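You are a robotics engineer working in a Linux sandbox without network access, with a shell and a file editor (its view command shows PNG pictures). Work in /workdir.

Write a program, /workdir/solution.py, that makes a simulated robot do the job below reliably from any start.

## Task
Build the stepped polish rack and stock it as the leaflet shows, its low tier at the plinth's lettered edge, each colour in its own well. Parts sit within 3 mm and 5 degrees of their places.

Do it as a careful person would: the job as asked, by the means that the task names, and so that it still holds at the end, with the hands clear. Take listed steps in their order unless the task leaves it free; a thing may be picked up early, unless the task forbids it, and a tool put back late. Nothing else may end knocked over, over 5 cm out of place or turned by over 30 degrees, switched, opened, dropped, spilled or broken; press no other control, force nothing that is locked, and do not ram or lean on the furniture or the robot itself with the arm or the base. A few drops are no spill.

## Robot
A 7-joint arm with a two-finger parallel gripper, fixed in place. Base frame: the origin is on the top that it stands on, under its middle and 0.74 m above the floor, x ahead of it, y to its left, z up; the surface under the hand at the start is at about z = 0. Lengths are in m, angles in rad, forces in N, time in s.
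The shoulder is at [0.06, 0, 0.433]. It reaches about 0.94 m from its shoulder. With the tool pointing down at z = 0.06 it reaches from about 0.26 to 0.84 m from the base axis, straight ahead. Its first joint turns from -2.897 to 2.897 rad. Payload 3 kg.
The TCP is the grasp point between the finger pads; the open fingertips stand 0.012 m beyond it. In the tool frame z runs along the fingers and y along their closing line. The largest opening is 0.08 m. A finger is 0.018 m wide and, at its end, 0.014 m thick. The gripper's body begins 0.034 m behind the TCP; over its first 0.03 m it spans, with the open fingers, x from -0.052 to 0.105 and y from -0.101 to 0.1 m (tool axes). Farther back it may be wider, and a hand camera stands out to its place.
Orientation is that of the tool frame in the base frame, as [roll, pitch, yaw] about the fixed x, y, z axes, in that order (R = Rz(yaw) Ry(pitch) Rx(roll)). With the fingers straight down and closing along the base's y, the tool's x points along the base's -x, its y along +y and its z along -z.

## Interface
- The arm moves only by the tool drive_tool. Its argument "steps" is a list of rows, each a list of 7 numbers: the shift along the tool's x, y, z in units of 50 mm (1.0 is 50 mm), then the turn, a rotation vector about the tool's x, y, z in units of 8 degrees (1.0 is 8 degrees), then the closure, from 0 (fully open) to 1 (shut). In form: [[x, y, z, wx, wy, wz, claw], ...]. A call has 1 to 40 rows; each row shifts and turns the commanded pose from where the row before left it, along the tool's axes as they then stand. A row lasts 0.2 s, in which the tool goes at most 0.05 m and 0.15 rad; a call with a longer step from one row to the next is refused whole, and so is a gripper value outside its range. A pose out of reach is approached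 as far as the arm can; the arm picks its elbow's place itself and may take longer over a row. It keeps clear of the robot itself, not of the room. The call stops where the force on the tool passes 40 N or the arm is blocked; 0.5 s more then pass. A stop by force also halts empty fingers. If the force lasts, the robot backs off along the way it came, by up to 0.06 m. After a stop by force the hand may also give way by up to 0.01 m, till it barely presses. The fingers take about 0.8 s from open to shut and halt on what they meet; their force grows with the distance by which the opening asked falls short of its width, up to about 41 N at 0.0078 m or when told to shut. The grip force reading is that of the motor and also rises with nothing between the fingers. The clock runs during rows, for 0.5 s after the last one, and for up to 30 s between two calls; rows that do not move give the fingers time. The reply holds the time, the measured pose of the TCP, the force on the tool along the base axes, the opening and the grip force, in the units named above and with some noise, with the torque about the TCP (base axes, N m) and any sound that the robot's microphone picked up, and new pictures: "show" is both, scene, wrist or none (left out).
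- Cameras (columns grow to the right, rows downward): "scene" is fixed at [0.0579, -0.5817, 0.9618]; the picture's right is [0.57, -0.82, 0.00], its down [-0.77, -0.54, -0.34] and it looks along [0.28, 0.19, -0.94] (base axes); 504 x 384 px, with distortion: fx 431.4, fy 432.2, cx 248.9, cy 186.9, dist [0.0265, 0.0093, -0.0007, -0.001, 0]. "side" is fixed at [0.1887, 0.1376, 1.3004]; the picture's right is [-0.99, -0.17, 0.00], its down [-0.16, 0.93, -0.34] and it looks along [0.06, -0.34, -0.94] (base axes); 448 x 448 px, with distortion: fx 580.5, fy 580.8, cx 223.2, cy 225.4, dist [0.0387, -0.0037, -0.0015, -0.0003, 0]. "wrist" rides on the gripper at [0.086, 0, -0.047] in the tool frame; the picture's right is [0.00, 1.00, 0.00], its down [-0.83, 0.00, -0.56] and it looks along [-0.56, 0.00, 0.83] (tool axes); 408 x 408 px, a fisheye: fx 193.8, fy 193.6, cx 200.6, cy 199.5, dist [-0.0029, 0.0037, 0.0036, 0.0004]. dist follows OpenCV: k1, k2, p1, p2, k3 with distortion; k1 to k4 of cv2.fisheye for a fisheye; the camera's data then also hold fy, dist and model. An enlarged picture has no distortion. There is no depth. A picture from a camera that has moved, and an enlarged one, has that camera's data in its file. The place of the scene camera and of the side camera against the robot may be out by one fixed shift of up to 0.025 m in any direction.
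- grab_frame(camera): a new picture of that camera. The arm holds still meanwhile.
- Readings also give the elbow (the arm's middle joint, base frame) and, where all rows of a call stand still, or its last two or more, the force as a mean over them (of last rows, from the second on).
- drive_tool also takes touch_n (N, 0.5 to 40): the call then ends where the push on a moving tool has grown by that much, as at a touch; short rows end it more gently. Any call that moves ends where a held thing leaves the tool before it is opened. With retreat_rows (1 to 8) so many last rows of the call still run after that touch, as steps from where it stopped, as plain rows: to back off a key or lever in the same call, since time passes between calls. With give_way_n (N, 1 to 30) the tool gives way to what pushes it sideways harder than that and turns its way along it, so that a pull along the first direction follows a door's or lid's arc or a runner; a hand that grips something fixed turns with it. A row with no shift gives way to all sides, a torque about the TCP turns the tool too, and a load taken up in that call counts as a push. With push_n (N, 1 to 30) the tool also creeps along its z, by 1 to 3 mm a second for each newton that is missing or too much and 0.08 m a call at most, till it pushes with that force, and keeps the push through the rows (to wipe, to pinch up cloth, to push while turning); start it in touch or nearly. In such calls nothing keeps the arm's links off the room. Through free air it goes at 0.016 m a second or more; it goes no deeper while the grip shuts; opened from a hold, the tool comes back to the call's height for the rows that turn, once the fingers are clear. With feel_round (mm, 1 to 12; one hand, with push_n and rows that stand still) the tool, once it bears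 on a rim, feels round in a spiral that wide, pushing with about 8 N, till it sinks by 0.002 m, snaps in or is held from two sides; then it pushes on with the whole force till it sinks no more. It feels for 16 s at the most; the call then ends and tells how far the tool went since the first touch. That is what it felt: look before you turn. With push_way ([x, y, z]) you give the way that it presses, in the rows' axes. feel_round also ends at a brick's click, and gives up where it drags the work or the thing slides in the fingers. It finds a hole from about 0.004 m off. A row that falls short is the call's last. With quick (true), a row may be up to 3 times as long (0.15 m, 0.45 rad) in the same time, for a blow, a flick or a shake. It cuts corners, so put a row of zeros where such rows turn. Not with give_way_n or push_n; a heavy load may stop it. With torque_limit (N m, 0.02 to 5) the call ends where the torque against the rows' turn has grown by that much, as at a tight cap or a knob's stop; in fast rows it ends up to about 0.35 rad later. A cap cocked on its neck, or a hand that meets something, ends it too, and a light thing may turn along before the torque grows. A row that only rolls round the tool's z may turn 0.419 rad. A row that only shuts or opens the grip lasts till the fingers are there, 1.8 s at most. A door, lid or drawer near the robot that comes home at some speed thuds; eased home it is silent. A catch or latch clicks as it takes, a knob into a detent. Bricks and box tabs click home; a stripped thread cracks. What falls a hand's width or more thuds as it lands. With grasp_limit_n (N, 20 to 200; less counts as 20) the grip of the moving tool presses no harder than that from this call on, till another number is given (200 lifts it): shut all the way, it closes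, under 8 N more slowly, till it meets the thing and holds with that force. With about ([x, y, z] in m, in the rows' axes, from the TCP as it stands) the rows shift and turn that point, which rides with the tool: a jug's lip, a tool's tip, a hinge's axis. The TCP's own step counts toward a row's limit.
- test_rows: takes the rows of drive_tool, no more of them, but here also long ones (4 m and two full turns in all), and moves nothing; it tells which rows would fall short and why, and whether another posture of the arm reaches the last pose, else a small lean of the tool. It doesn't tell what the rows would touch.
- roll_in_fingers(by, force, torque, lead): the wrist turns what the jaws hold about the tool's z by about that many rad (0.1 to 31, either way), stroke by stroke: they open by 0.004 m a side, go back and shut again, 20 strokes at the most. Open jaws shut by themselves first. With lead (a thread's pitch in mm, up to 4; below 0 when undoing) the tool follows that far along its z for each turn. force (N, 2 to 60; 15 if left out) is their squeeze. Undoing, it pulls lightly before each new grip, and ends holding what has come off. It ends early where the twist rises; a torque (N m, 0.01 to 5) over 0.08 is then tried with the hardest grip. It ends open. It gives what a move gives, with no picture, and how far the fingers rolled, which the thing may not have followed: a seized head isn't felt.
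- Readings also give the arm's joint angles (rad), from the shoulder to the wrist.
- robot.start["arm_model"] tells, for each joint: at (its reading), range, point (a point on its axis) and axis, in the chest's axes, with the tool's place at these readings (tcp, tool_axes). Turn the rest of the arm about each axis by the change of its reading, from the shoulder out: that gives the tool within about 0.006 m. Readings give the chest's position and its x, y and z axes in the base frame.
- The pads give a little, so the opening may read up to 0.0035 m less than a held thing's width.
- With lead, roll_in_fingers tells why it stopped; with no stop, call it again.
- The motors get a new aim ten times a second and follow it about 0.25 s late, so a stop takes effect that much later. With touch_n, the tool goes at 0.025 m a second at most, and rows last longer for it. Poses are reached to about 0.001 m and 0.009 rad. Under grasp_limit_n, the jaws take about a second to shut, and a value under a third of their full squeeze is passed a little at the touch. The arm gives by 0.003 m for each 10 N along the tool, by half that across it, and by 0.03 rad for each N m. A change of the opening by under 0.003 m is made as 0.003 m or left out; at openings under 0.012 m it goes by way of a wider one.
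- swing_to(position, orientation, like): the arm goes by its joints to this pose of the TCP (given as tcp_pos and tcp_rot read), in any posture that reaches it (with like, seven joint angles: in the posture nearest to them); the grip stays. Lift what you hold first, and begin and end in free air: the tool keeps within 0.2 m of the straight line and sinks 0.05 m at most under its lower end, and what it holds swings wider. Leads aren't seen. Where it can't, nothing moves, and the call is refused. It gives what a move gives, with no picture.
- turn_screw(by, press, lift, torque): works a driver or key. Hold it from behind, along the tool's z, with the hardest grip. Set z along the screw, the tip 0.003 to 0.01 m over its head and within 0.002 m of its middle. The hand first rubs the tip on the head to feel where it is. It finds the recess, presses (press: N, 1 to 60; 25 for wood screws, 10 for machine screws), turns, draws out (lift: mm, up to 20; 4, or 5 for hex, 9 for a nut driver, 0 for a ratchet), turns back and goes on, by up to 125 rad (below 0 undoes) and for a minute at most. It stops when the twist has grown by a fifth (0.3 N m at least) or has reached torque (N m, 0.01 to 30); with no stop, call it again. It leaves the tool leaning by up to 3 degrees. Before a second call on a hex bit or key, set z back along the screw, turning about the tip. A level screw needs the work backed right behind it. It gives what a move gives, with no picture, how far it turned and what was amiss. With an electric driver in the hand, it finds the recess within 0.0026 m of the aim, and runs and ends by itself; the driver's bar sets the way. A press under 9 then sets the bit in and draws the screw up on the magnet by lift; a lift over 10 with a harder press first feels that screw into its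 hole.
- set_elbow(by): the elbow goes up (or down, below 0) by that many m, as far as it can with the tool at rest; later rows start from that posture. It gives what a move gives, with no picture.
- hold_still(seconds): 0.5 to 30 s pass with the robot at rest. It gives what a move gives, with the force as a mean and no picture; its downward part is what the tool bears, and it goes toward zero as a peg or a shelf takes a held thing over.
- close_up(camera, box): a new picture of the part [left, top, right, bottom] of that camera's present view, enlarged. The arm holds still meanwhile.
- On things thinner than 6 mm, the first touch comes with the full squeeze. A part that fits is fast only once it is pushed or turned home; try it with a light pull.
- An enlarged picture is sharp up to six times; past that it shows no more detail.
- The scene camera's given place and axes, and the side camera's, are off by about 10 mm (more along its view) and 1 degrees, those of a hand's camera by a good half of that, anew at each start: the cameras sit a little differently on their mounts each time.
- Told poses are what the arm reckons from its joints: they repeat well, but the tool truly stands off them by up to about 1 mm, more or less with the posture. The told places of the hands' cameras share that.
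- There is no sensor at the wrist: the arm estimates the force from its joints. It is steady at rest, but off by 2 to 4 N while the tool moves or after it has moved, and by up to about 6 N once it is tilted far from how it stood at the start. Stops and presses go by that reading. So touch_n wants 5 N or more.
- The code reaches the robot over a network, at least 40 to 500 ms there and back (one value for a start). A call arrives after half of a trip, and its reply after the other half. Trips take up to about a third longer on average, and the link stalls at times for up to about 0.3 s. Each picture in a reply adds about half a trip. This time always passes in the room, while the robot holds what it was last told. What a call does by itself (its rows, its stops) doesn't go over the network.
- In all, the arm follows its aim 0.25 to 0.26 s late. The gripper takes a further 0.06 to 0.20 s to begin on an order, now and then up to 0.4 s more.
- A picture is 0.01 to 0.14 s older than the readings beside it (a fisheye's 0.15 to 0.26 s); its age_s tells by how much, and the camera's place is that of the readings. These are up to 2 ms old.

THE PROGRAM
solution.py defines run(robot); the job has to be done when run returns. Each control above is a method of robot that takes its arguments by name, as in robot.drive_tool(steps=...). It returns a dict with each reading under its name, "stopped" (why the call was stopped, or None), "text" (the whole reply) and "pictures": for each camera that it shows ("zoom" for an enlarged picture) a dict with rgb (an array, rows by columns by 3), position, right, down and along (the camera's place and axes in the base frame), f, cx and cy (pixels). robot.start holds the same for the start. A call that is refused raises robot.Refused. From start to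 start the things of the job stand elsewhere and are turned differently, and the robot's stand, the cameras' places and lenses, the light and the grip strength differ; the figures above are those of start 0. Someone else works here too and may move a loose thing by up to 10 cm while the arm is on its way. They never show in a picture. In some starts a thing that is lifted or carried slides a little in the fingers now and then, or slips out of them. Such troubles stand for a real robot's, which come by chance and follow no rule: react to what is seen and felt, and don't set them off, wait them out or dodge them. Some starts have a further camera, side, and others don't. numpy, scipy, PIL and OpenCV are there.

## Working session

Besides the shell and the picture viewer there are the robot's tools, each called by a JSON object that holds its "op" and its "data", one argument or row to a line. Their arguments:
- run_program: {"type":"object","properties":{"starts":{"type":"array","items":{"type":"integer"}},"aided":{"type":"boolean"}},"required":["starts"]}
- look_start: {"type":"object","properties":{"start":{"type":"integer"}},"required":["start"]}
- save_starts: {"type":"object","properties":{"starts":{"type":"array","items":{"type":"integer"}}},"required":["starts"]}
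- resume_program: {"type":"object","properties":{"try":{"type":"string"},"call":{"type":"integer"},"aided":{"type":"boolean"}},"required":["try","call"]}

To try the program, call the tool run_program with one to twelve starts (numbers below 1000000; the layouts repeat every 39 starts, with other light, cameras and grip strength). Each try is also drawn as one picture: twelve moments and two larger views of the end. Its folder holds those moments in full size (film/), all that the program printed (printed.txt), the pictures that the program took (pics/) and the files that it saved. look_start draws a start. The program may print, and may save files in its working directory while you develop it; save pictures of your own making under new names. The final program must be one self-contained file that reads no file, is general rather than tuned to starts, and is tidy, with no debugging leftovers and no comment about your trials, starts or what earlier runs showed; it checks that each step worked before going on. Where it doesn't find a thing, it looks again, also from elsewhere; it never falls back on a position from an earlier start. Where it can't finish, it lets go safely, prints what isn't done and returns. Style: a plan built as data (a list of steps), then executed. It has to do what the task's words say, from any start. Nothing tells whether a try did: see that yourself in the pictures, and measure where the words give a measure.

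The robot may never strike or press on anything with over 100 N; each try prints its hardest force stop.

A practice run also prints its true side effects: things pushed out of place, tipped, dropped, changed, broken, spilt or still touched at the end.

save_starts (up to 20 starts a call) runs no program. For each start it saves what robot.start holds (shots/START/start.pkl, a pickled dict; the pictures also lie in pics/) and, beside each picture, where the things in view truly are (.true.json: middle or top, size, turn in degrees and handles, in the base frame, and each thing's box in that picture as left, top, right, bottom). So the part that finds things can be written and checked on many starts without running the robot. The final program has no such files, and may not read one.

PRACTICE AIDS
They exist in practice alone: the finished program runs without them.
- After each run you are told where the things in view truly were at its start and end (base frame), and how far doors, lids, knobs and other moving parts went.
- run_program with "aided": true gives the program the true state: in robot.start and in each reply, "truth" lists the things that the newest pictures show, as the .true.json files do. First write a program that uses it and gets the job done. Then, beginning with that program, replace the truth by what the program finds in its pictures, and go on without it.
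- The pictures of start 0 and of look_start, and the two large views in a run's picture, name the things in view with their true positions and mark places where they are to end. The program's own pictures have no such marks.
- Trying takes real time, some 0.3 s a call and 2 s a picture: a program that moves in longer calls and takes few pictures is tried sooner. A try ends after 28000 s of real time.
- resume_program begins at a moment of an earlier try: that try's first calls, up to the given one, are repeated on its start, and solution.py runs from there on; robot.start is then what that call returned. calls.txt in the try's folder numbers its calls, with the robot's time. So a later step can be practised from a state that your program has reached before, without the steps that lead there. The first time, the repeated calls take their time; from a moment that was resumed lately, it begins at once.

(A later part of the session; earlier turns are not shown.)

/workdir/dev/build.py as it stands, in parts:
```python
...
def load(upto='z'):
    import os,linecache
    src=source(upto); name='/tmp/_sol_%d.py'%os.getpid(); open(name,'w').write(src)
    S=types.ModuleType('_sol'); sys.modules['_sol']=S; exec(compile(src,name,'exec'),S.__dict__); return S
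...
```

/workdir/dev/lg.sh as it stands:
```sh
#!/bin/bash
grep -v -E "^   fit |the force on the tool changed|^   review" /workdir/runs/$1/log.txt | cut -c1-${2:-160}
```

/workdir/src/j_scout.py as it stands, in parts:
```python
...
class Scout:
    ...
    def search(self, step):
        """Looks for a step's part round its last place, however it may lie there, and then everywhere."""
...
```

View /workdir/view/a.png

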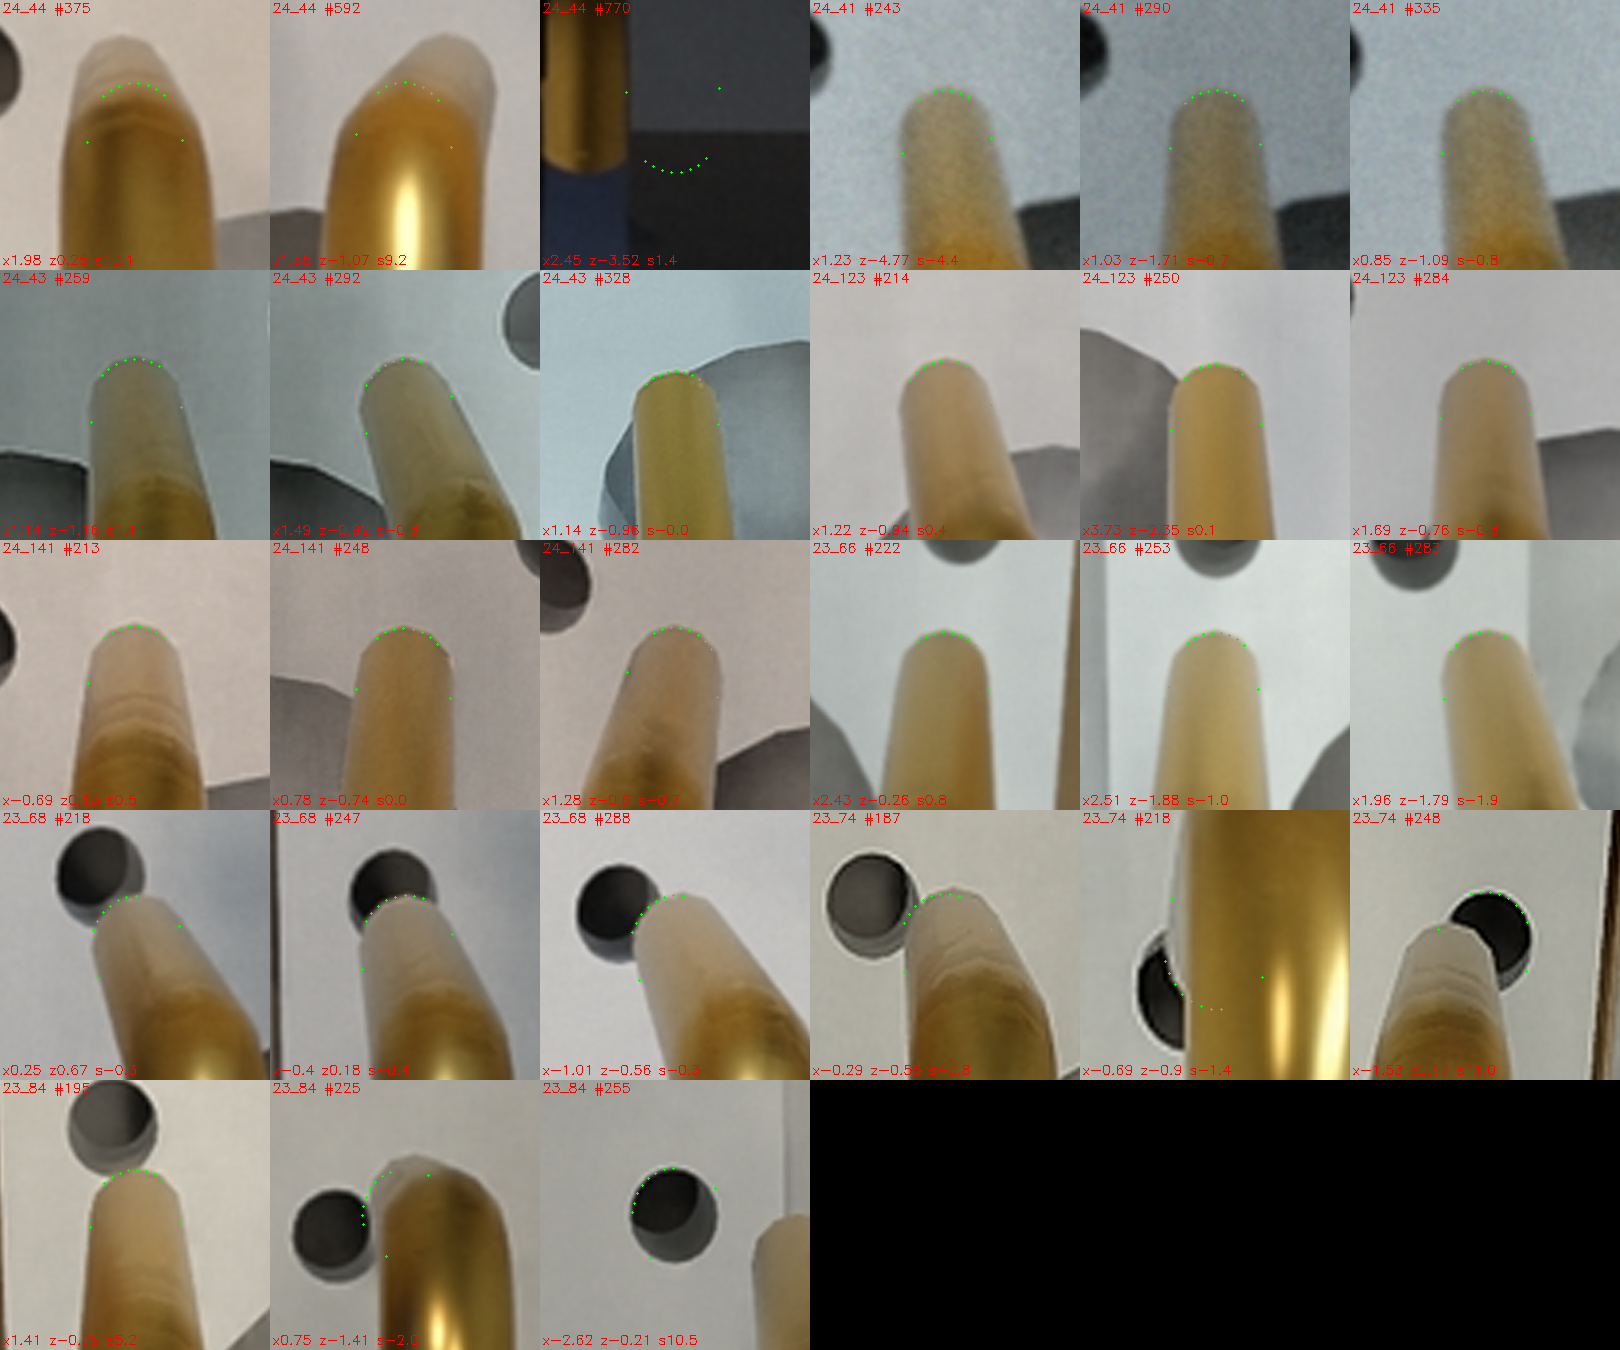

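```bash
cd /workdir && dev/lg.sh 024_start44 150 | grep -v -E "off goal|REFUSED" | awk '/STEP rail of the low tier #418/{f=1} f' | grep -v -E "rack share 0.[89]|grip slid" | awk '/lowered/{s=s" "$3; next} s{print "   lowered:" s; s=""} 1' | head -130
```

```text
STEP rail of the low tier #418 t=551
   lowered: 12.2 12.6 12.7 12.5 12.5 11.9
PRINT rail of the low tier: the part does not go in
STEP rail of the low tier #469 t=598
   lowered: 12.8 12.9 12.7 12.4 12.6 12.9
PRINT rail of the low tier: the part does not go in
STEP rail of the low tier #518 t=640
   lowered: 13.2 12.9 12.6 11.9 12.9 0.6
   is_in True 0.6 [ 0.04 -0.51  0.62] [-0.4  -0.52 -0.04]
STEP rail of the low tier #573 t=689
  take #573 t=689 rail  [ 415.94 -580.15   26.52] w 5 tool z [ 0.    0.09 -1.  ] at [ 0.   -0.65 41.97] cost 0.2 1.3 [-0.97  0.89 -0.04  1.58 -0.06  0
   confirm [-0.85 -0.37 -1.24] 0.88 
   took w 4.2 F 28.7
   lowered: 9.2 8.4 10.2 9.4 9.4 9.0
PRINT rail of the low tier: the part does not go in
STEP rail of the low tier #635 t=748
   lowered: 11.9 12.2 12.5 13.4 12.3 12.5
PRINT rail of the low tier: the part does not go in
STEP rail of the low tier #685 t=793
   lowered: 12.8 12.8 13.8 12.6
   #724 drive_tool t=824 F=[-0.8, 0.8, 1.2] w=0.0 stopped in row 5: the held thing left the tool; the commanded pose is now the me at [0.4175, -0.5851
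PRINT rail of the low tier: the part slipped out of the fingers
STEP rail of the middle tier #725 t=826
   guesses [(array([ 431., -582.,   23.]), np.float64(0.74), 457), (array([ 431., -582.,   22.]), np.float64(0.73), 457), (array([ 429., -582.,   23.]
   examined [ 430.08 -582.03   22.03] [ 0.02 -1.   -0.  ] 0.69 509
   TRUTH guard rail [ 430. -583.   23.] yaw 90.0 tilt 90 [0.02, 0.025] nearest known 1 mm
STEP rail of the middle tier #742 t=873
   seated? low tier [-0.07  0.39 -0.47 15.15 -2.79  4.32] 0.89 1098
   seated? middle tier [ 0.04  0.24 -0.45  2.29 -2.55 -4.41] 0.98 1232
   seated? top tier [ 0.01  0.73 -0.34  1.85 -4.31 -2.79] 0.98 890
STEP rail of the middle tier #750 t=883
  take #750 t=883 rail  [ 430.08 -582.03   22.03] w 5 tool z [-0.    0.97  0.24] at [ 70.   -11.18  14.09] cost 2.3 0.6 [-1.09  1.06  0.    1.34  0.35
   confirm [ 0.56 -0.41  1.89] 0.63 
   took w 3.5 F 29.3
   lowered: 1.4
STEP rail of the middle tier #774 t=925
  take #774 t=925 rail  [358.53 -41.91  10.73] w 5 tool z [-0.    0.88 -0.47] at [-70.   -11.81  22.62] cost 5.0 5.2 [-0.37  0.44  0.03  2.63  2.3   0
   confirm [-1.76 -0.28 -0.2 ] 0.56 
PRINT rail of the middle tier: the part has shifted
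STEP rail of the middle tier #781 t=934
  take #781 t=934 rail  [356.77 -42.18  10.53] w 5 tool z [0.24 0.97 0.  ] at [ -2.93 -10.93  34.49] cost 0.6 0.2 [-0.82  0.47  0.38  2.86 -0.3   0.02
   confirm [ 0.45  0.5  -0.24] 0.62 
   took w 3.8 F 29.2
   lowered: 0.9
STEP rail of the middle tier #803 t=963
  take #803 t=963 rail  [358.53 -41.91  10.73] w 5 tool z [-0.    0.88 -0.47] at [-70.   -11.81  22.62] cost 4.7 5.2 [-0.39  0.44  0.04  2.63  2.3   0
   confirm [-0.21 -0.49 -0.2 ] 0.54 
PRINT rail of the middle tier: the part has shifted
STEP rail of the middle tier #810 t=972
  take #810 t=972 rail  [358.32 -42.4   10.52] w 5 tool z [ 0.    0.88 -0.47] at [ 70.   -12.16  26.62] cost 5.2 6.1 [ 0.46  0.4  -0.31  2.85  2.78  0
   confirm [ 0.3  -0.66  0.09] 0.56 
   took w 3.5 F 29.2
   lowered: -0.4
   is_in True -0.4 [  1.69  -2.8  -21.1 ] [  1.27  -1.84 -13.18]
   rack share 0.71 of 1376
PRINT rail of the middle tier: the arm falls short (out of reach)
STEP rail of the middle tier #841 t=1016
PRINT rail of the middle tier: the arm falls short (out of reach)
PRINT the arm falls short (out of reach)
STEP rail of the middle tier #848 t=1030
   rack share 0.07 of 1342
PRINT rail of the middle tier: the rack is not where it was
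STEP rail of the middle tier #857 t=1046
   rack share 0.10 of 3316
   rack share 0.63 of 3316
   lowered: 12.8
STEP rail of the middle tier #876 t=1084
  take #876 t=1084 rail  [358.53 -41.91  10.73] w 5 tool z [ 0.   0.8 -0.6] at [-70.   -12.27  26.25] cost 2.1 2.6 [ 0.66  0.61 -0.52  2.44  0.56  0.9
   confirm [-0.07  0.   -0.  ] 0.00 
PRINT rail of the middle tier: the part is not where it was
STEP rail of the top tier #882 t=1090
   TRUTH guard rail [404. -59.  40.] yaw 51.0 tilt 180 [0.022, 0.059] nearest known 289 mm
STEP rail of the top tier #894 t=1109
  take #894 t=1109 rail  [ 380.12 -579.64   25.2 ] w 5 tool z [ 0. -0. -1.] at [ 0.  0. 42.] cost 0.8 0.2 [-1.07  0.83  0.    1.71 -0.01  0.6  -2.63]
   confirm [ 0.73  0.35 -0.12] 0.67 
   took w 4.2 F 28.8
   lowered: 9.8 9.9 9.7 9.8 10.8 9.5
PRINT rail of the top tier: the part does not go in
STEP rail of the top tier #958 t=1171
   lowered: 11.5 15.2 13.6 13.3 13.4 13.7
PRINT rail of the top tier: the part does not go in
STEP rail of the top tier #1009 t=1214
   lowered: 13.4 13.3 13.4 13.0 13.0 12.8
PRINT rail of the top tier: the part does not go in
STEP rail of the top tier #1058 t=1254
   lowered: 13.2 13.0 12.9 12.9 12.9 13.0
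PRINT rail of the top tier: the part does not go in
STEP rail of the top tier #1107 t=1293
   lowered: 12.7 13.1 13.2 12.5 12.0 12.0
PRINT rail of the top tier: the part does not go in
STEP rail of the top tier #1156 t=1333
   lowered: 12.8 12.9 12.8 12.8 12.2 13.2
PRINT rail of the top tier: the part does not go in
   lowered: 13.1 13.0 13.0 12.1 12.9 12.8
STEP rail of the low tier #1257 t=1419
   guesses [(array([ 516., -463.,   81.]), np.float64(0.37), 263), (array([ 503., -443.,   96.]), np.float64(0.35), 357), (array([ 501., -578.,  124.]
   examined [ 518.22 -465.02   79.4 ] [-0.69 -0.64  0.34] 0.26 524
   guesses [(array([ 501., -578.,  124.]), np.float64(0.33), 288), (array([ 514., -595.,  147.]), np.float64(0.31), 221), (array([ 308., -265.,   75.]
   guesses [(array([ 538., -600.,  103.]), np.float64(0.37), 858), (array([ 538., -599.,   98.]), np.float64(0.35), 860), (array([ 538., -600.,  102.]
   examined [ 538.05 -603.6   101.8 ] [0.13 0.58 0.81] 0.33 722
   guesses [(array([ 354., -343.,   80.]), np.float64(0.12), 86), (array([ 343., -367.,   80.]), np.float64(0.17), 203), (array([ 337., -356.,   78.])
   TRUTH guard rail [404. -59.  40.] yaw 51.0 tilt 180 [0.022, 0.059] nearest known 522 mm
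PRINT rail of the low tier: the part is not to be seen
STEP rail of the low tier #1301 t=1535
   rack share 0.73 of 3085
   seated? rail of the low tier [  -1.04   -0.7    -0.44 -145.88    1.74   -9.33] 0.23 481
   guesses [(array([ 288., -466.,  126.]), np.float64(0.32), 144), (array([ 305., -476.,  137.]), np.float64(0.29), 229), (array([ 288., -484.,  151.]
   TRUTH guard rail [404. -59.  40.] yaw 51.0 tilt 180 [0.022, 0.059] nearest known 14 mm
STEP rail of the low tier #1319 t=1581
  take #1319 t=1581 rail  [ 380.14 -579.83   26.62] w 5 tool z [ 0.    0.09 -1.  ] at [ 0.   -0.65 41.97] cost 0.4 1.3 [-1.03  0.84 -0.03  1.67 -0.09 
   confirm [ 0.07 -1.66 -1.35] 0.92 
   took w 4.2 F 28.4
   lowered: 4.5
   is_in False 4.5 [-0.05  0.24  5.8 ] [-0.26  0.61  5.74]
   seated? rail of the low tier [-0.31 -0.13 -0.11  3.68 -8.14 -3.24] 0.69 205
STEP rail of the middle tier #1356 t=1624
  take #1356 t=1624 rail  [401.07 -58.73  26.47] w 5 tool z [ 0. -0. -1.] at [ 0.   0.  34.5] cost 0.9 0.2 [-0.18  0.38 -0.02  2.81 -0.11 -0.05 -0.95]
   confirm [4.43 0.26 0.33] 0.43 
PRINT rail of the middle tier: the fingers did not close on the part
STEP rail of the middle tier #1367 t=1636
  take #1367 t=1636 rail  [405.49 -58.46  26.8 ] w 5 tool z [ 0. -0. -1.] at [15.   0.  34.5] cost 0.3 0.2 [-0.22  0.37 -0.02  2.82 -0.15 -0.05 -0.99]
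   confirm [-2.17 -2.78 -0.11] 0.50 
PRINT rail of the middle tier: the fingers did not close on the part
STEP rail of the middle tier #1379 t=1648
  take #1379 t=1648 rail  [403.32 -61.24  26.69] w 5 tool z [ 0. -0. -1.] at [ 0.   0.  38.5] cost 1.1 0.1 [-0.11  0.36  0.02  2.8   0.34 -0.02  1.81]
   confirm [ 0.57  2.29 -0.12] 0.62 
PRINT rail of the middle tier: the fingers did not close on the part
STEP rail of the middle tier #1391 t=1664
  take #1391 t=1664 rail  [403.9  -58.94  26.58] w 5 tool z [ 0. -0. -1.] at [-15.    0.   38.5] cost 0.4 0.1 [-0.16  0.36  0.04  2.82  0.34 -0.04  1.
   confirm [ 1.65  2.2  -0.02] 0.58 
```

```bash
cd /workdir && export OMP_NUM_THREADS=1; awk '/STEP rail of the middle tier #810/{f=1} /STEP rail of the middle tier #876/{f=0} f' runs/024_start44/log.txt | grep -v -E "refitted|review" | cut -c1-200 | uniq | head -60; python3 - <<'E'
import pickle
C=pickle.load(open('/workdir/runs/024_start44/calls.pkl','rb'))
for c in C:
    if 818<=c[0]<=848: print(c[0],c[1],c[2]['tcp_pos'],c[2]['tcp_rot'],c[2]['joint angles'],c[2]['force'],c[2]['gripper_width'])
E
```

```text
STEP rail of the middle tier #810 t=972
  take #810 t=972 rail  [358.32 -42.4   10.52] w 5 tool z [ 0.    0.88 -0.47] at [ 70.   -12.16  26.62] cost 5.2 6.1 [ 0.46  0.4  -0.31  2.85  2.78  0.62 -2.98]
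   confirm [ 0.3  -0.66  0.09] 0.56 
   took w 3.5 F 29.2
   fit fitted #830: rail [ 0.3 -0.   0.7 -0.6 24.2 -6.4] 0.72 
   fit fitted #830: rail [ 1.6 -0.  -0.   4.1 23.9  1.6] 0.74 
   fit fitted #830: rail [ 2.   0.1  0.3  2.3 -0.8 -3.1] 0.72 
   fit fitted #830: rail [ 1.8  0.   1.7 25.4 -0.9 24.8] 0.71 
   fit fitted #830: rail [-0.2 -0.  -0.6 -0.  65.7 -4. ] 0.26 
   fit fitted #830: rail [ -0.3   0.   -0.4  12.9 131.1 -36.5] 0.34 
   fit fitted #830: rail [ 0.7 -0.1  1.4  1.8 91.5 -7.6] 0.73 
   fit fitted #830: rail [ 1.6 -0.   0.1  4.7 91.7  1.3] 0.74 
   fit fitted #830: rail [ 1.7  0.  -0.2  5.4 72.8  3.7] 0.71 
   fit fitted #830: rail [-0.8 -0.   3.  21.4 31.4 19.7] 0.77 
   fit fitted #830: rail [ 0.5 -0.   3.2  7.5  4.7  5. ] 0.66 
   fit fitted #830: rail [ -0.7   0.   -1.8   9.5 186.7 -38.3] 0.31 
   fit fitted #830: rail [  0.   -0.    0.4  -3.5 -45.2  -7.8] 0.73 
   fit fitted #830: rail [  1.7  -0.   -0.1   2.6 -45.    0.3] 0.74 
   fit fitted #830: rail [  2.1   0.    0.9   7.4 -62.7   2.4] 0.71 
   fit fitted #830: rail [  2.7   0.1   2.   23.5 -69.3  19.1] 0.70 
   fit fitted #830: rail [ 0.2 -0.   0.2  3.5 19.9  0.5] 0.30 
   fit fitted #830: rail [  0.3   0.    0.8  21.5  78.1 -23.8] 0.38 
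   fit fitted #830: rail [ 0.7 -0.  -0.2  1.4 55.2 -4. ] 0.62 
   fit fitted #830: rail [  1.9   0.   -0.   -5.2 143.5 -17.2] 0.71 
   fit fitted #830: rail [  1.6   0.   -0.6   1.3 134.9  -3. ] 0.70 
   fit fitted #830: rail [-1.3 -0.   1.5 17.8 95.8 20.5] 0.76 
   fit fitted #830: rail [ 0.2 -0.   2.5 11.7 21.8 14.6] 0.66 
   fit fitted #830: rail [ -0.2  -0.    1.8  -5.1  11.7 -12. ] 0.73 
   fit fitted #830: rail [ 1.4 -0.   1.1  0.6 11.5 -4.1] 0.74 
   fit fitted #830: rail [  2.2   0.1   1.3 -16.6  23.1 -29. ] 0.74 
   fit fitted #830: rail [  0.4   0.    0.3  -1.7 -73.6   6.7] 0.31 
   fit fitted #830: rail [  0.1   0.   -0.1   0.2 -14.6 -19.8] 0.43 
   fit fitted #830: rail [ 1.2 -0.  -0.5  3.8 67.8 -1.1] 0.62 
   fit fitted #830: rail [ 1.4 -0.  -0.9  3.3 54.5 -1.3] 0.61 
   fit fitted #830: rail [ 1.3  0.  -0.6  3.  75.3 -1.7] 0.59 
   fit fitted #830: rail [ -1.6  -0.    0.3   5.7 153.7  11. ] 0.72 
   fit fitted #830: rail [-0.2 -0.   1.  10.2 71.1 17. ] 0.65 
   fit fitted #830: rail [ -0.3  -0.1   1.7  -6.4 -71.5 -12.2] 0.73 
   fit fitted #830: rail [  1.8  -0.    1.3   0.4 -71.6  -5.7] 0.73 
   fit fitted #830: rail [ -0.2   0.   -0.1 -26.5 -37.9  -7.5] 0.28 
   fit fitted #830: rail [  0.2   0.   -1.1  14.2 105.5   5.6] 0.42 
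   fit fitted #830: rail [ -0.    0.1  -1.1  -9.1 113.  -32.8] 0.40 
   fit fitted #830: rail [  0.7   0.   -0.8   2.9 119.2  14.7] 0.45 
   fit fitted #830: rail [ -0.5   0.   -1.2 -19.2 -93.3  -2.1] 0.26 
   fit fitted #830: rail [ 0.6 -0.  -0.4 36.  81.7  4.1] 0.35 
   fit fitted #830: rail [  1.    0.    0.9 -10.3 -31.8 -19.4] 0.30 
   fit fitted #830: rail [ 0.5 -0.1 -2.3 35.1 53.6 92. ] 0.22 
   fit fitted #830: rail [  1.5  -0.8   2.6   8.   60.  -28.9] 0.29 
   fit fitted #830: rail [ 0.6 -0.  -0.4 -3.5 -0.5 -4.8] 0.74 
   grip slid [  0.58   0.    -0.9   -0.47 -23.38   3.05] w 3.5 sup 0.74
   fit fit_rack #830: plinth [-0.3  0.5  0.7 -0.7 -0.2  2.8] 0.58 0.37 0.57 0.86 0.87 0.90 
   rack share 0.84 of 1411
   fit measure_rack #830: tier [-0.   0.1 -0.2  0.1 -0.1 -6.6] 0.99 
   #832 drive_tool t=1006 F=[0.8, 1.3, 4.0] w=0.0035 stopped in row 7: the force on the tool changed by as much as was asked; the com at [0.2531, -0.336, 0.1071] []
   lowered: short -0.4 [0.8, 1.3, 4.0]
   fit fitted #835: rail [  0.5   0.   -0.7 -55.3   6.3 -59.1] 0.74 
   fit fitted #835: rail [ 1.4  0.  -0.7  9.4  6.8 15.2] 0.64 
   fit fitted #835: rail [ 2.6  0.  -1.  25.5 14.4 35.3] 0.62 
   fit fitted #835: rail [  0.2  -0.    1.9 -18.8   0.2 -22.7] 0.83 
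   fit fitted #835: rail [ 1.4 -0.1  1.6 22.2 19.9 33.1] 0.78 
818 drive_tool [0.3226, 0.0173, 0.0295] [3.141, 0.489, -2.718] [0.471, 0.641, -0.298, 2.77, 2.786, 0.775, -2.971] [1.4, -1.4, 1.3] 0.0157
819 drive_tool [0.3222, 0.0174, 0.0232] [3.141, 0.489, -2.718] [0.469, 0.667, -0.293, 2.759, 2.793, 0.791, -2.971] [2.3, -1.1, 1.8] 0.0157
820 drive_tool [0.3219, 0.0176, 0.0232] [3.141, 0.489, -2.718] [0.469, 0.667, -0.293, 2.759, 2.791, 0.792, -2.971] [1.7, 0.0, 5.2] 0.0035
821 drive_tool [0.3219, 0.0171, 0.0415] [3.141, 0.489, -2.718] [0.482, 0.59, -0.312, 2.794, 2.772, 0.749, -2.965] [1.4, -1.2, 0.4] 0.0035
822 drive_tool [0.3219, 0.0172, 0.0817] [3.141, 0.489, -2.718] [0.504, 0.41, -0.358, 2.861, 2.728, 0.635, -2.958] [0.4, -0.3, 0.1] 0.0035
823 drive_tool [0.3218, 0.0174, 0.107] [3.141, 0.489, -2.718] [0.515, 0.288, -0.384, 2.896, 2.698, 0.548, -2.955] [0.9, 0.2, 0.2] 0.0035
824 swing_to [0.5172, -0.2862, 0.2719] [1.806, 0.275, 1.335] [-1.091, 0.209, 0.424, 2.559, 2.717, 0.951, -1.772] [0.8, 1.5, 1.3] 0.0035
825 swing_to [0.4115, -0.2159, 0.1582] [2.564, -0.99, 0.286] [-1.752, 0.552, 0.883, 2.763, 2.813, 0.902, -0.789] [-0.4, 0.0, 0.4] 0.0035
826 swing_to [0.2587, -0.3444, 0.1405] [3.142, -1.08, -0.935] [-2.272, 0.646, 0.85, 2.787, 2.859, 0.972, -0.55] [1.1, 1.1, 2.3] 0.0035
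827 hold_still [0.2584, -0.3445, 0.1404] [3.14, -1.08, -0.932] [-2.272, 0.646, 0.848, 2.787, 2.857, 0.972, -0.55] [1.0, 1.2, 2.4] 0.0035
831 drive_tool [0.2529, -0.3359, 0.1237] [-3.14, -1.056, -0.944] [-2.375, 0.787, 0.845, 2.775, 2.833, 0.953, -0.7] [-1.2, 1.5, 2.4] 0.0035
832 drive_tool [0.2531, -0.336, 0.1071] [-3.14, -1.056, -0.944] [-2.342, 0.848, 0.785, 2.745, 2.801, 0.976, -0.726] [0.8, 1.3, 4.0] 0.0035
833 hold_still [0.2531, -0.336, 0.1071] [-3.14, -1.056, -0.944] [-2.342, 0.848, 0.785, 2.745, 2.801, 0.976, -0.726] [0.9, 1.4, 4.1] 0.0035
836 drive_tool [0.2581, -0.344, 0.1404] [-3.131, -1.089, -0.953] [-2.4, 0.75, 0.899, 2.782, 2.838, 0.951, -0.667] [-1.1, 1.8, 0.8] 0.0035
837 hold_still [0.258, -0.344, 0.1404] [-3.131, -1.089, -0.951] [-2.4, 0.75, 0.899, 2.784, 2.836, 0.951, -0.667] [-1.1, 1.8, 0.9] 0.0035
841 drive_tool [0.2555, -0.34, 0.1399] [-3.136, -1.061, -0.946] [-2.576, 0.915, 0.955, 2.773, 2.854, 0.864, -0.888] [-0.7, 1.6, 2.5] 0.0035
842 swing_to [0.3579, -0.1162, 0.0943] [1.999, 0.361, 2.503] [-1.524, 0.721, 0.541, 2.627, 1.309, 0.805, -1.997] [-2.6, 1.7, 6.1] 0.0032
843 swing_to [0.368, -0.1137, 0.0692] [3.137, 0.579, -0.129] [-0.524, 0.555, 0.169, 2.457, -0.326, 0.735, -3.058] [-1.4, -1.0, 1.2] 0.0035
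844 hold_still [0.3681, -0.1134, 0.0691] [3.138, 0.576, -0.127] [-0.525, 0.555, 0.171, 2.459, -0.326, 0.731, -3.06] [-1.5, -1.7, 1.4] 0.0035
847 drive_tool [0.3668, -0.1138, 0.0406] [-3.044, 0.585, -0.072] [-0.574, 0.654, 0.183, 2.41, -0.302, 0.702, -3.143] [-3.7, 1.6, 16.3] 0.0035
848 drive_tool [0.3653, -0.1177, 0.0668] [-2.992, 0.597, -0.038] [-0.63, 0.585, 0.225, 2.429, -0.262, 0.775, -3.213] [-1.2, -1.3, 1.6] 0.0035
```

```bash
cd /workdir && cat > dev/t59.py <<'E'
import re,glob,collections
N=collections.Counter()
for f in sorted(glob.glob('/workdir/runs/02[0-9]*/log.txt')+glob.glob('/workdir/runs/03[0-9]*/log.txt')):
    L=open(f).read().split('\n'); out=[]; k=0
    if any('INJECT' in l for l in L): continue
    for i,l in enumerate(L):
        if l.startswith('  take'):
            kind=l.split()[3]; w=re.search(r' w (\d+)',l).group(1); at=[float(x) for x in re.search(r'at \[(.*?)\]',l).group(1).split()]
            nxt=next((x for x in L[i+1:] if 'grip slid' in x or 'held thing left' in x or x.startswith('STEP')),'')
            key=kind+(w if kind=='tier' else '%.0f'%(at[2]-34.5) if kind=='rail' else '')
            if nxt.startswith('STEP') or not nxt: continue
            k+=1; N[key]+=1
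            if 'held thing' in nxt: out.append('%d:%s LOST(%s)'%(k,key,nxt.split()[1][:5]))
            else:
                s=[float(x) for x in re.search(r'\[(.*?)\]',nxt).group(1).split()]
                if s[2]<-2.8: out.append('%d:%s %.0f'%(k,key,-s[2]))
    print(f.split('/')[3],k,' '.join(out))
print(N)
E
python3 dev/t59.py
```

```text
020_start1 8 
020_start21 17 4:tier47 3 8:rail4 3
020_start24 11 6:rail8 4 10:rail8 LOST(swing)
020_start3 18 6:tier47 7 16:bottle 17
020_start45 2 1:side 13 2:side LOST(swing)
020_start9 19 2:side 3 7:rail8 LOST(drive)
021_start24 0 
021_start63 0 
023_start102 4 
023_start51 6 
023_start66 18 
023_start68 19 
023_start74 17 
023_start84 12 9:rail7 4 10:rail-13 5
024_start123 17 
024_start141 17 
024_start41 17 2:side 4 5:tier47 3 6:rail7 5
024_start43 19 5:tier67 LOST(drive)
024_start44 16 4:tier47 6 6:tier67 LOST(drive) 7:tier67 LOST(drive) 11:rail-20 4 15:rail7 3
024_start90 0 
Counter({'bottle': 93, 'side': 41, 'tier47': 37, 'rail7': 23, 'tier67': 14, 'rail8': 13, 'rail4': 6, 'rail0': 4, 'rail-6': 2, 'rail-13': 1, 'rail-20': 1, 'rail-0': 1, 'rail-8': 1})
```

```bash
cd /workdir && export OMP_NUM_THREADS=1; for r in 123 141 41 43; do dev/lg.sh 024_start$r 200 | awk '/^STEP/{s=$2" "$3} /is_in/{print s,$0}' | tr -d '[]' | awk '{n=NF; m=0; for(i=n-5;i<=n;i++){v=$i<0?-$i:$i; if(v>m)m=v}; if(m>1.5) print}'; done; dev/lg.sh 024_start41 170 | grep -v "off goal" | awk '/STEP red bottle/{f=1} /STEP orange/{f=0} f'; for r in 123 141 41 43; do dev/lg.sh 024_start$r 200 | grep -E "seated\? rail|STRAIGHT|lowered: short (9|1[0-9])\."; done
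```

```text
right side    is_in True -1.2 -0.34 -0.95  0.9  -0.39 -1.74  2.  
rail of    is_in False -4.4  0.06  0.1  -3.44  0.04 -0.07 -3.18
rail of    is_in True -0.7  1.69 -0.39 -2.76  1.72 -0.19 -3.27
rail of    is_in True -0.8  0.97 -0.2  -0.48  1.07  0.31 -1.7 
black bottle    is_in True 0.1 -1.51 -0.17  0.71 -1.51 -0.17  0.71
pink bottle    is_in True 1.4 -0.44 -1.76 -0.17 -0.44 -1.76 -0.17
STEP red bottle #350 t=600
  take #350 t=600 bottle red [  88.03 -563.32   34.13] w 15 tool z [ 0. -0. -1.] at [ 0.  0. 57.] cost 0.2 0.5 [-1.47  0.61 -0.05  2.13  0.07  0.4   0.26]
   confirm [ 2.2   0.41 -0.08] 0.69 0.64
   took w 14.3 F 28.5
   grip slid [-1.48 -0.    0.37  3.   10.73  0.11] w 14.3 sup 0.89
   rack share 0.77 of 1005
   lowered: short 0.5 [0.1, 1.0, 0.9]
   grip slid [-2.01 -0.    0.68  1.48 14.64  0.03] w 14.3 sup 0.79
   is_in True 0.5 [ 0.46 -0.77  0.73] [ 0.46 -0.77  0.73]
   rack share 0.76 of 901
   seated? red bottle [-0.    0.28  0.05 20.5   2.61  0.22] 0.45 108
PRINT red bottle: the part does not sit right
STEP red bottle #378 t=645
   rack share 0.61 of 3296
   seated? red bottle [  0.25  -0.3   -0.34   5.36 -11.76  -2.54] 0.45 322
   seated? rail of the low tier [-0.06  0.04 -0.41 -1.01 10.19 -0.7 ] 0.87 242
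   seated? rail of the middle tier [ -0.94   0.2   -0.67  -1.97 -11.06  -0.93] 0.84 265
   seated? rail of the top tier [ 0.53 -0.43 -0.6  -3.01 12.63  0.17] 0.88 274
   seated? rail of the low tier [  0.44   0.64  -0.8   18.2  -35.82  -5.74] 0.94 381
   seated? rail of the middle tier [  1.44  -0.72  -1.51 -58.9   -3.82  -2.51] 0.97 545
   seated? rail of the top tier [ -0.35  -0.9   -0.55 -28.94  -9.16  -2.82] 0.97 381
   seated? rail of the low tier [-0.29  0.13 -0.35 -6.57  8.68 -2.08] 0.84 224
   seated? rail of the middle tier [-1.01 -0.03 -0.66  2.78 -6.14  0.03] 0.90 260
   seated? rail of the top tier [-0.    0.21 -0.38  9.04  1.58 -0.29] 0.78 164
   seated? rail of the low tier [ -0.76   0.22  -0.44 -23.49   4.49   0.33] 0.89 435
   seated? rail of the middle tier [  0.23  -1.02  -1.22 -48.72  -3.46  -0.58] 0.95 540
   seated? rail of the top tier [ -1.18  -1.74  -0.03 -37.64  -5.52  -3.14] 0.97 252
   lowered: short 10.2 [-1.7, 1.0, -0.5]
   lowered: short 10.8 [-1.3, 1.4, 0.1]
   lowered: short 12.0 [0.4, 0.2, 1.5]
   seated? rail of the low tier [-0.09  0.23 -0.62 -8.05 -0.55 -1.13] 0.73 206
   seated? rail of the middle tier [  0.36   0.56  -0.29  18.51 -14.8   -5.89] 0.82 185
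   seated? rail of the top tier [ -0.45  -0.41  -0.72 -33.55  12.05   2.44] 0.76 203
   seated? rail of the low tier [  0.33   0.34  -0.87 -18.44 -25.97  -2.23] 0.76 468
   seated? rail of the middle tier [-0.54 -0.29 -0.65 -4.21 -8.95 -3.18] 0.86 535
   seated? rail of the top tier [  0.2   -0.73  -0.8  -74.     0.13   0.09] 0.84 324
   seated? rail of the low tier [ -0.14  -0.65  -0.59 -59.64 -10.31   2.27] 0.74 471
   seated? rail of the middle tier [ -0.72  -0.9   -0.62 -50.01  -8.34  -3.94] 0.89 529
   seated? rail of the top tier [ -0.05  -0.94   0.14 -93.42  -0.67  -0.67] 0.91 326
   seated? rail of the low tier [-0.02  0.16  0.02 -0.86 -4.46 -1.45] 0.89 185
   seated? rail of the middle tier [-0.3  -0.27 -0.23 60.59 -1.49 -1.17] 0.98 139
   seated? rail of the top tier [ 0.53  0.56 -0.18  0.19 -8.74 -3.32] 0.95 124
   seated? rail of the low tier [  0.05  -0.62  -1.01 -31.66  -8.35  -5.03] 0.93 472
   seated? rail of the middle tier [-0.71  0.06 -1.14 37.72 -4.77 -8.57] 0.99 537
   seated? rail of the top tier [ -0.08  -0.27  -0.3  -30.24  -2.36  -0.57] 0.99 391
```

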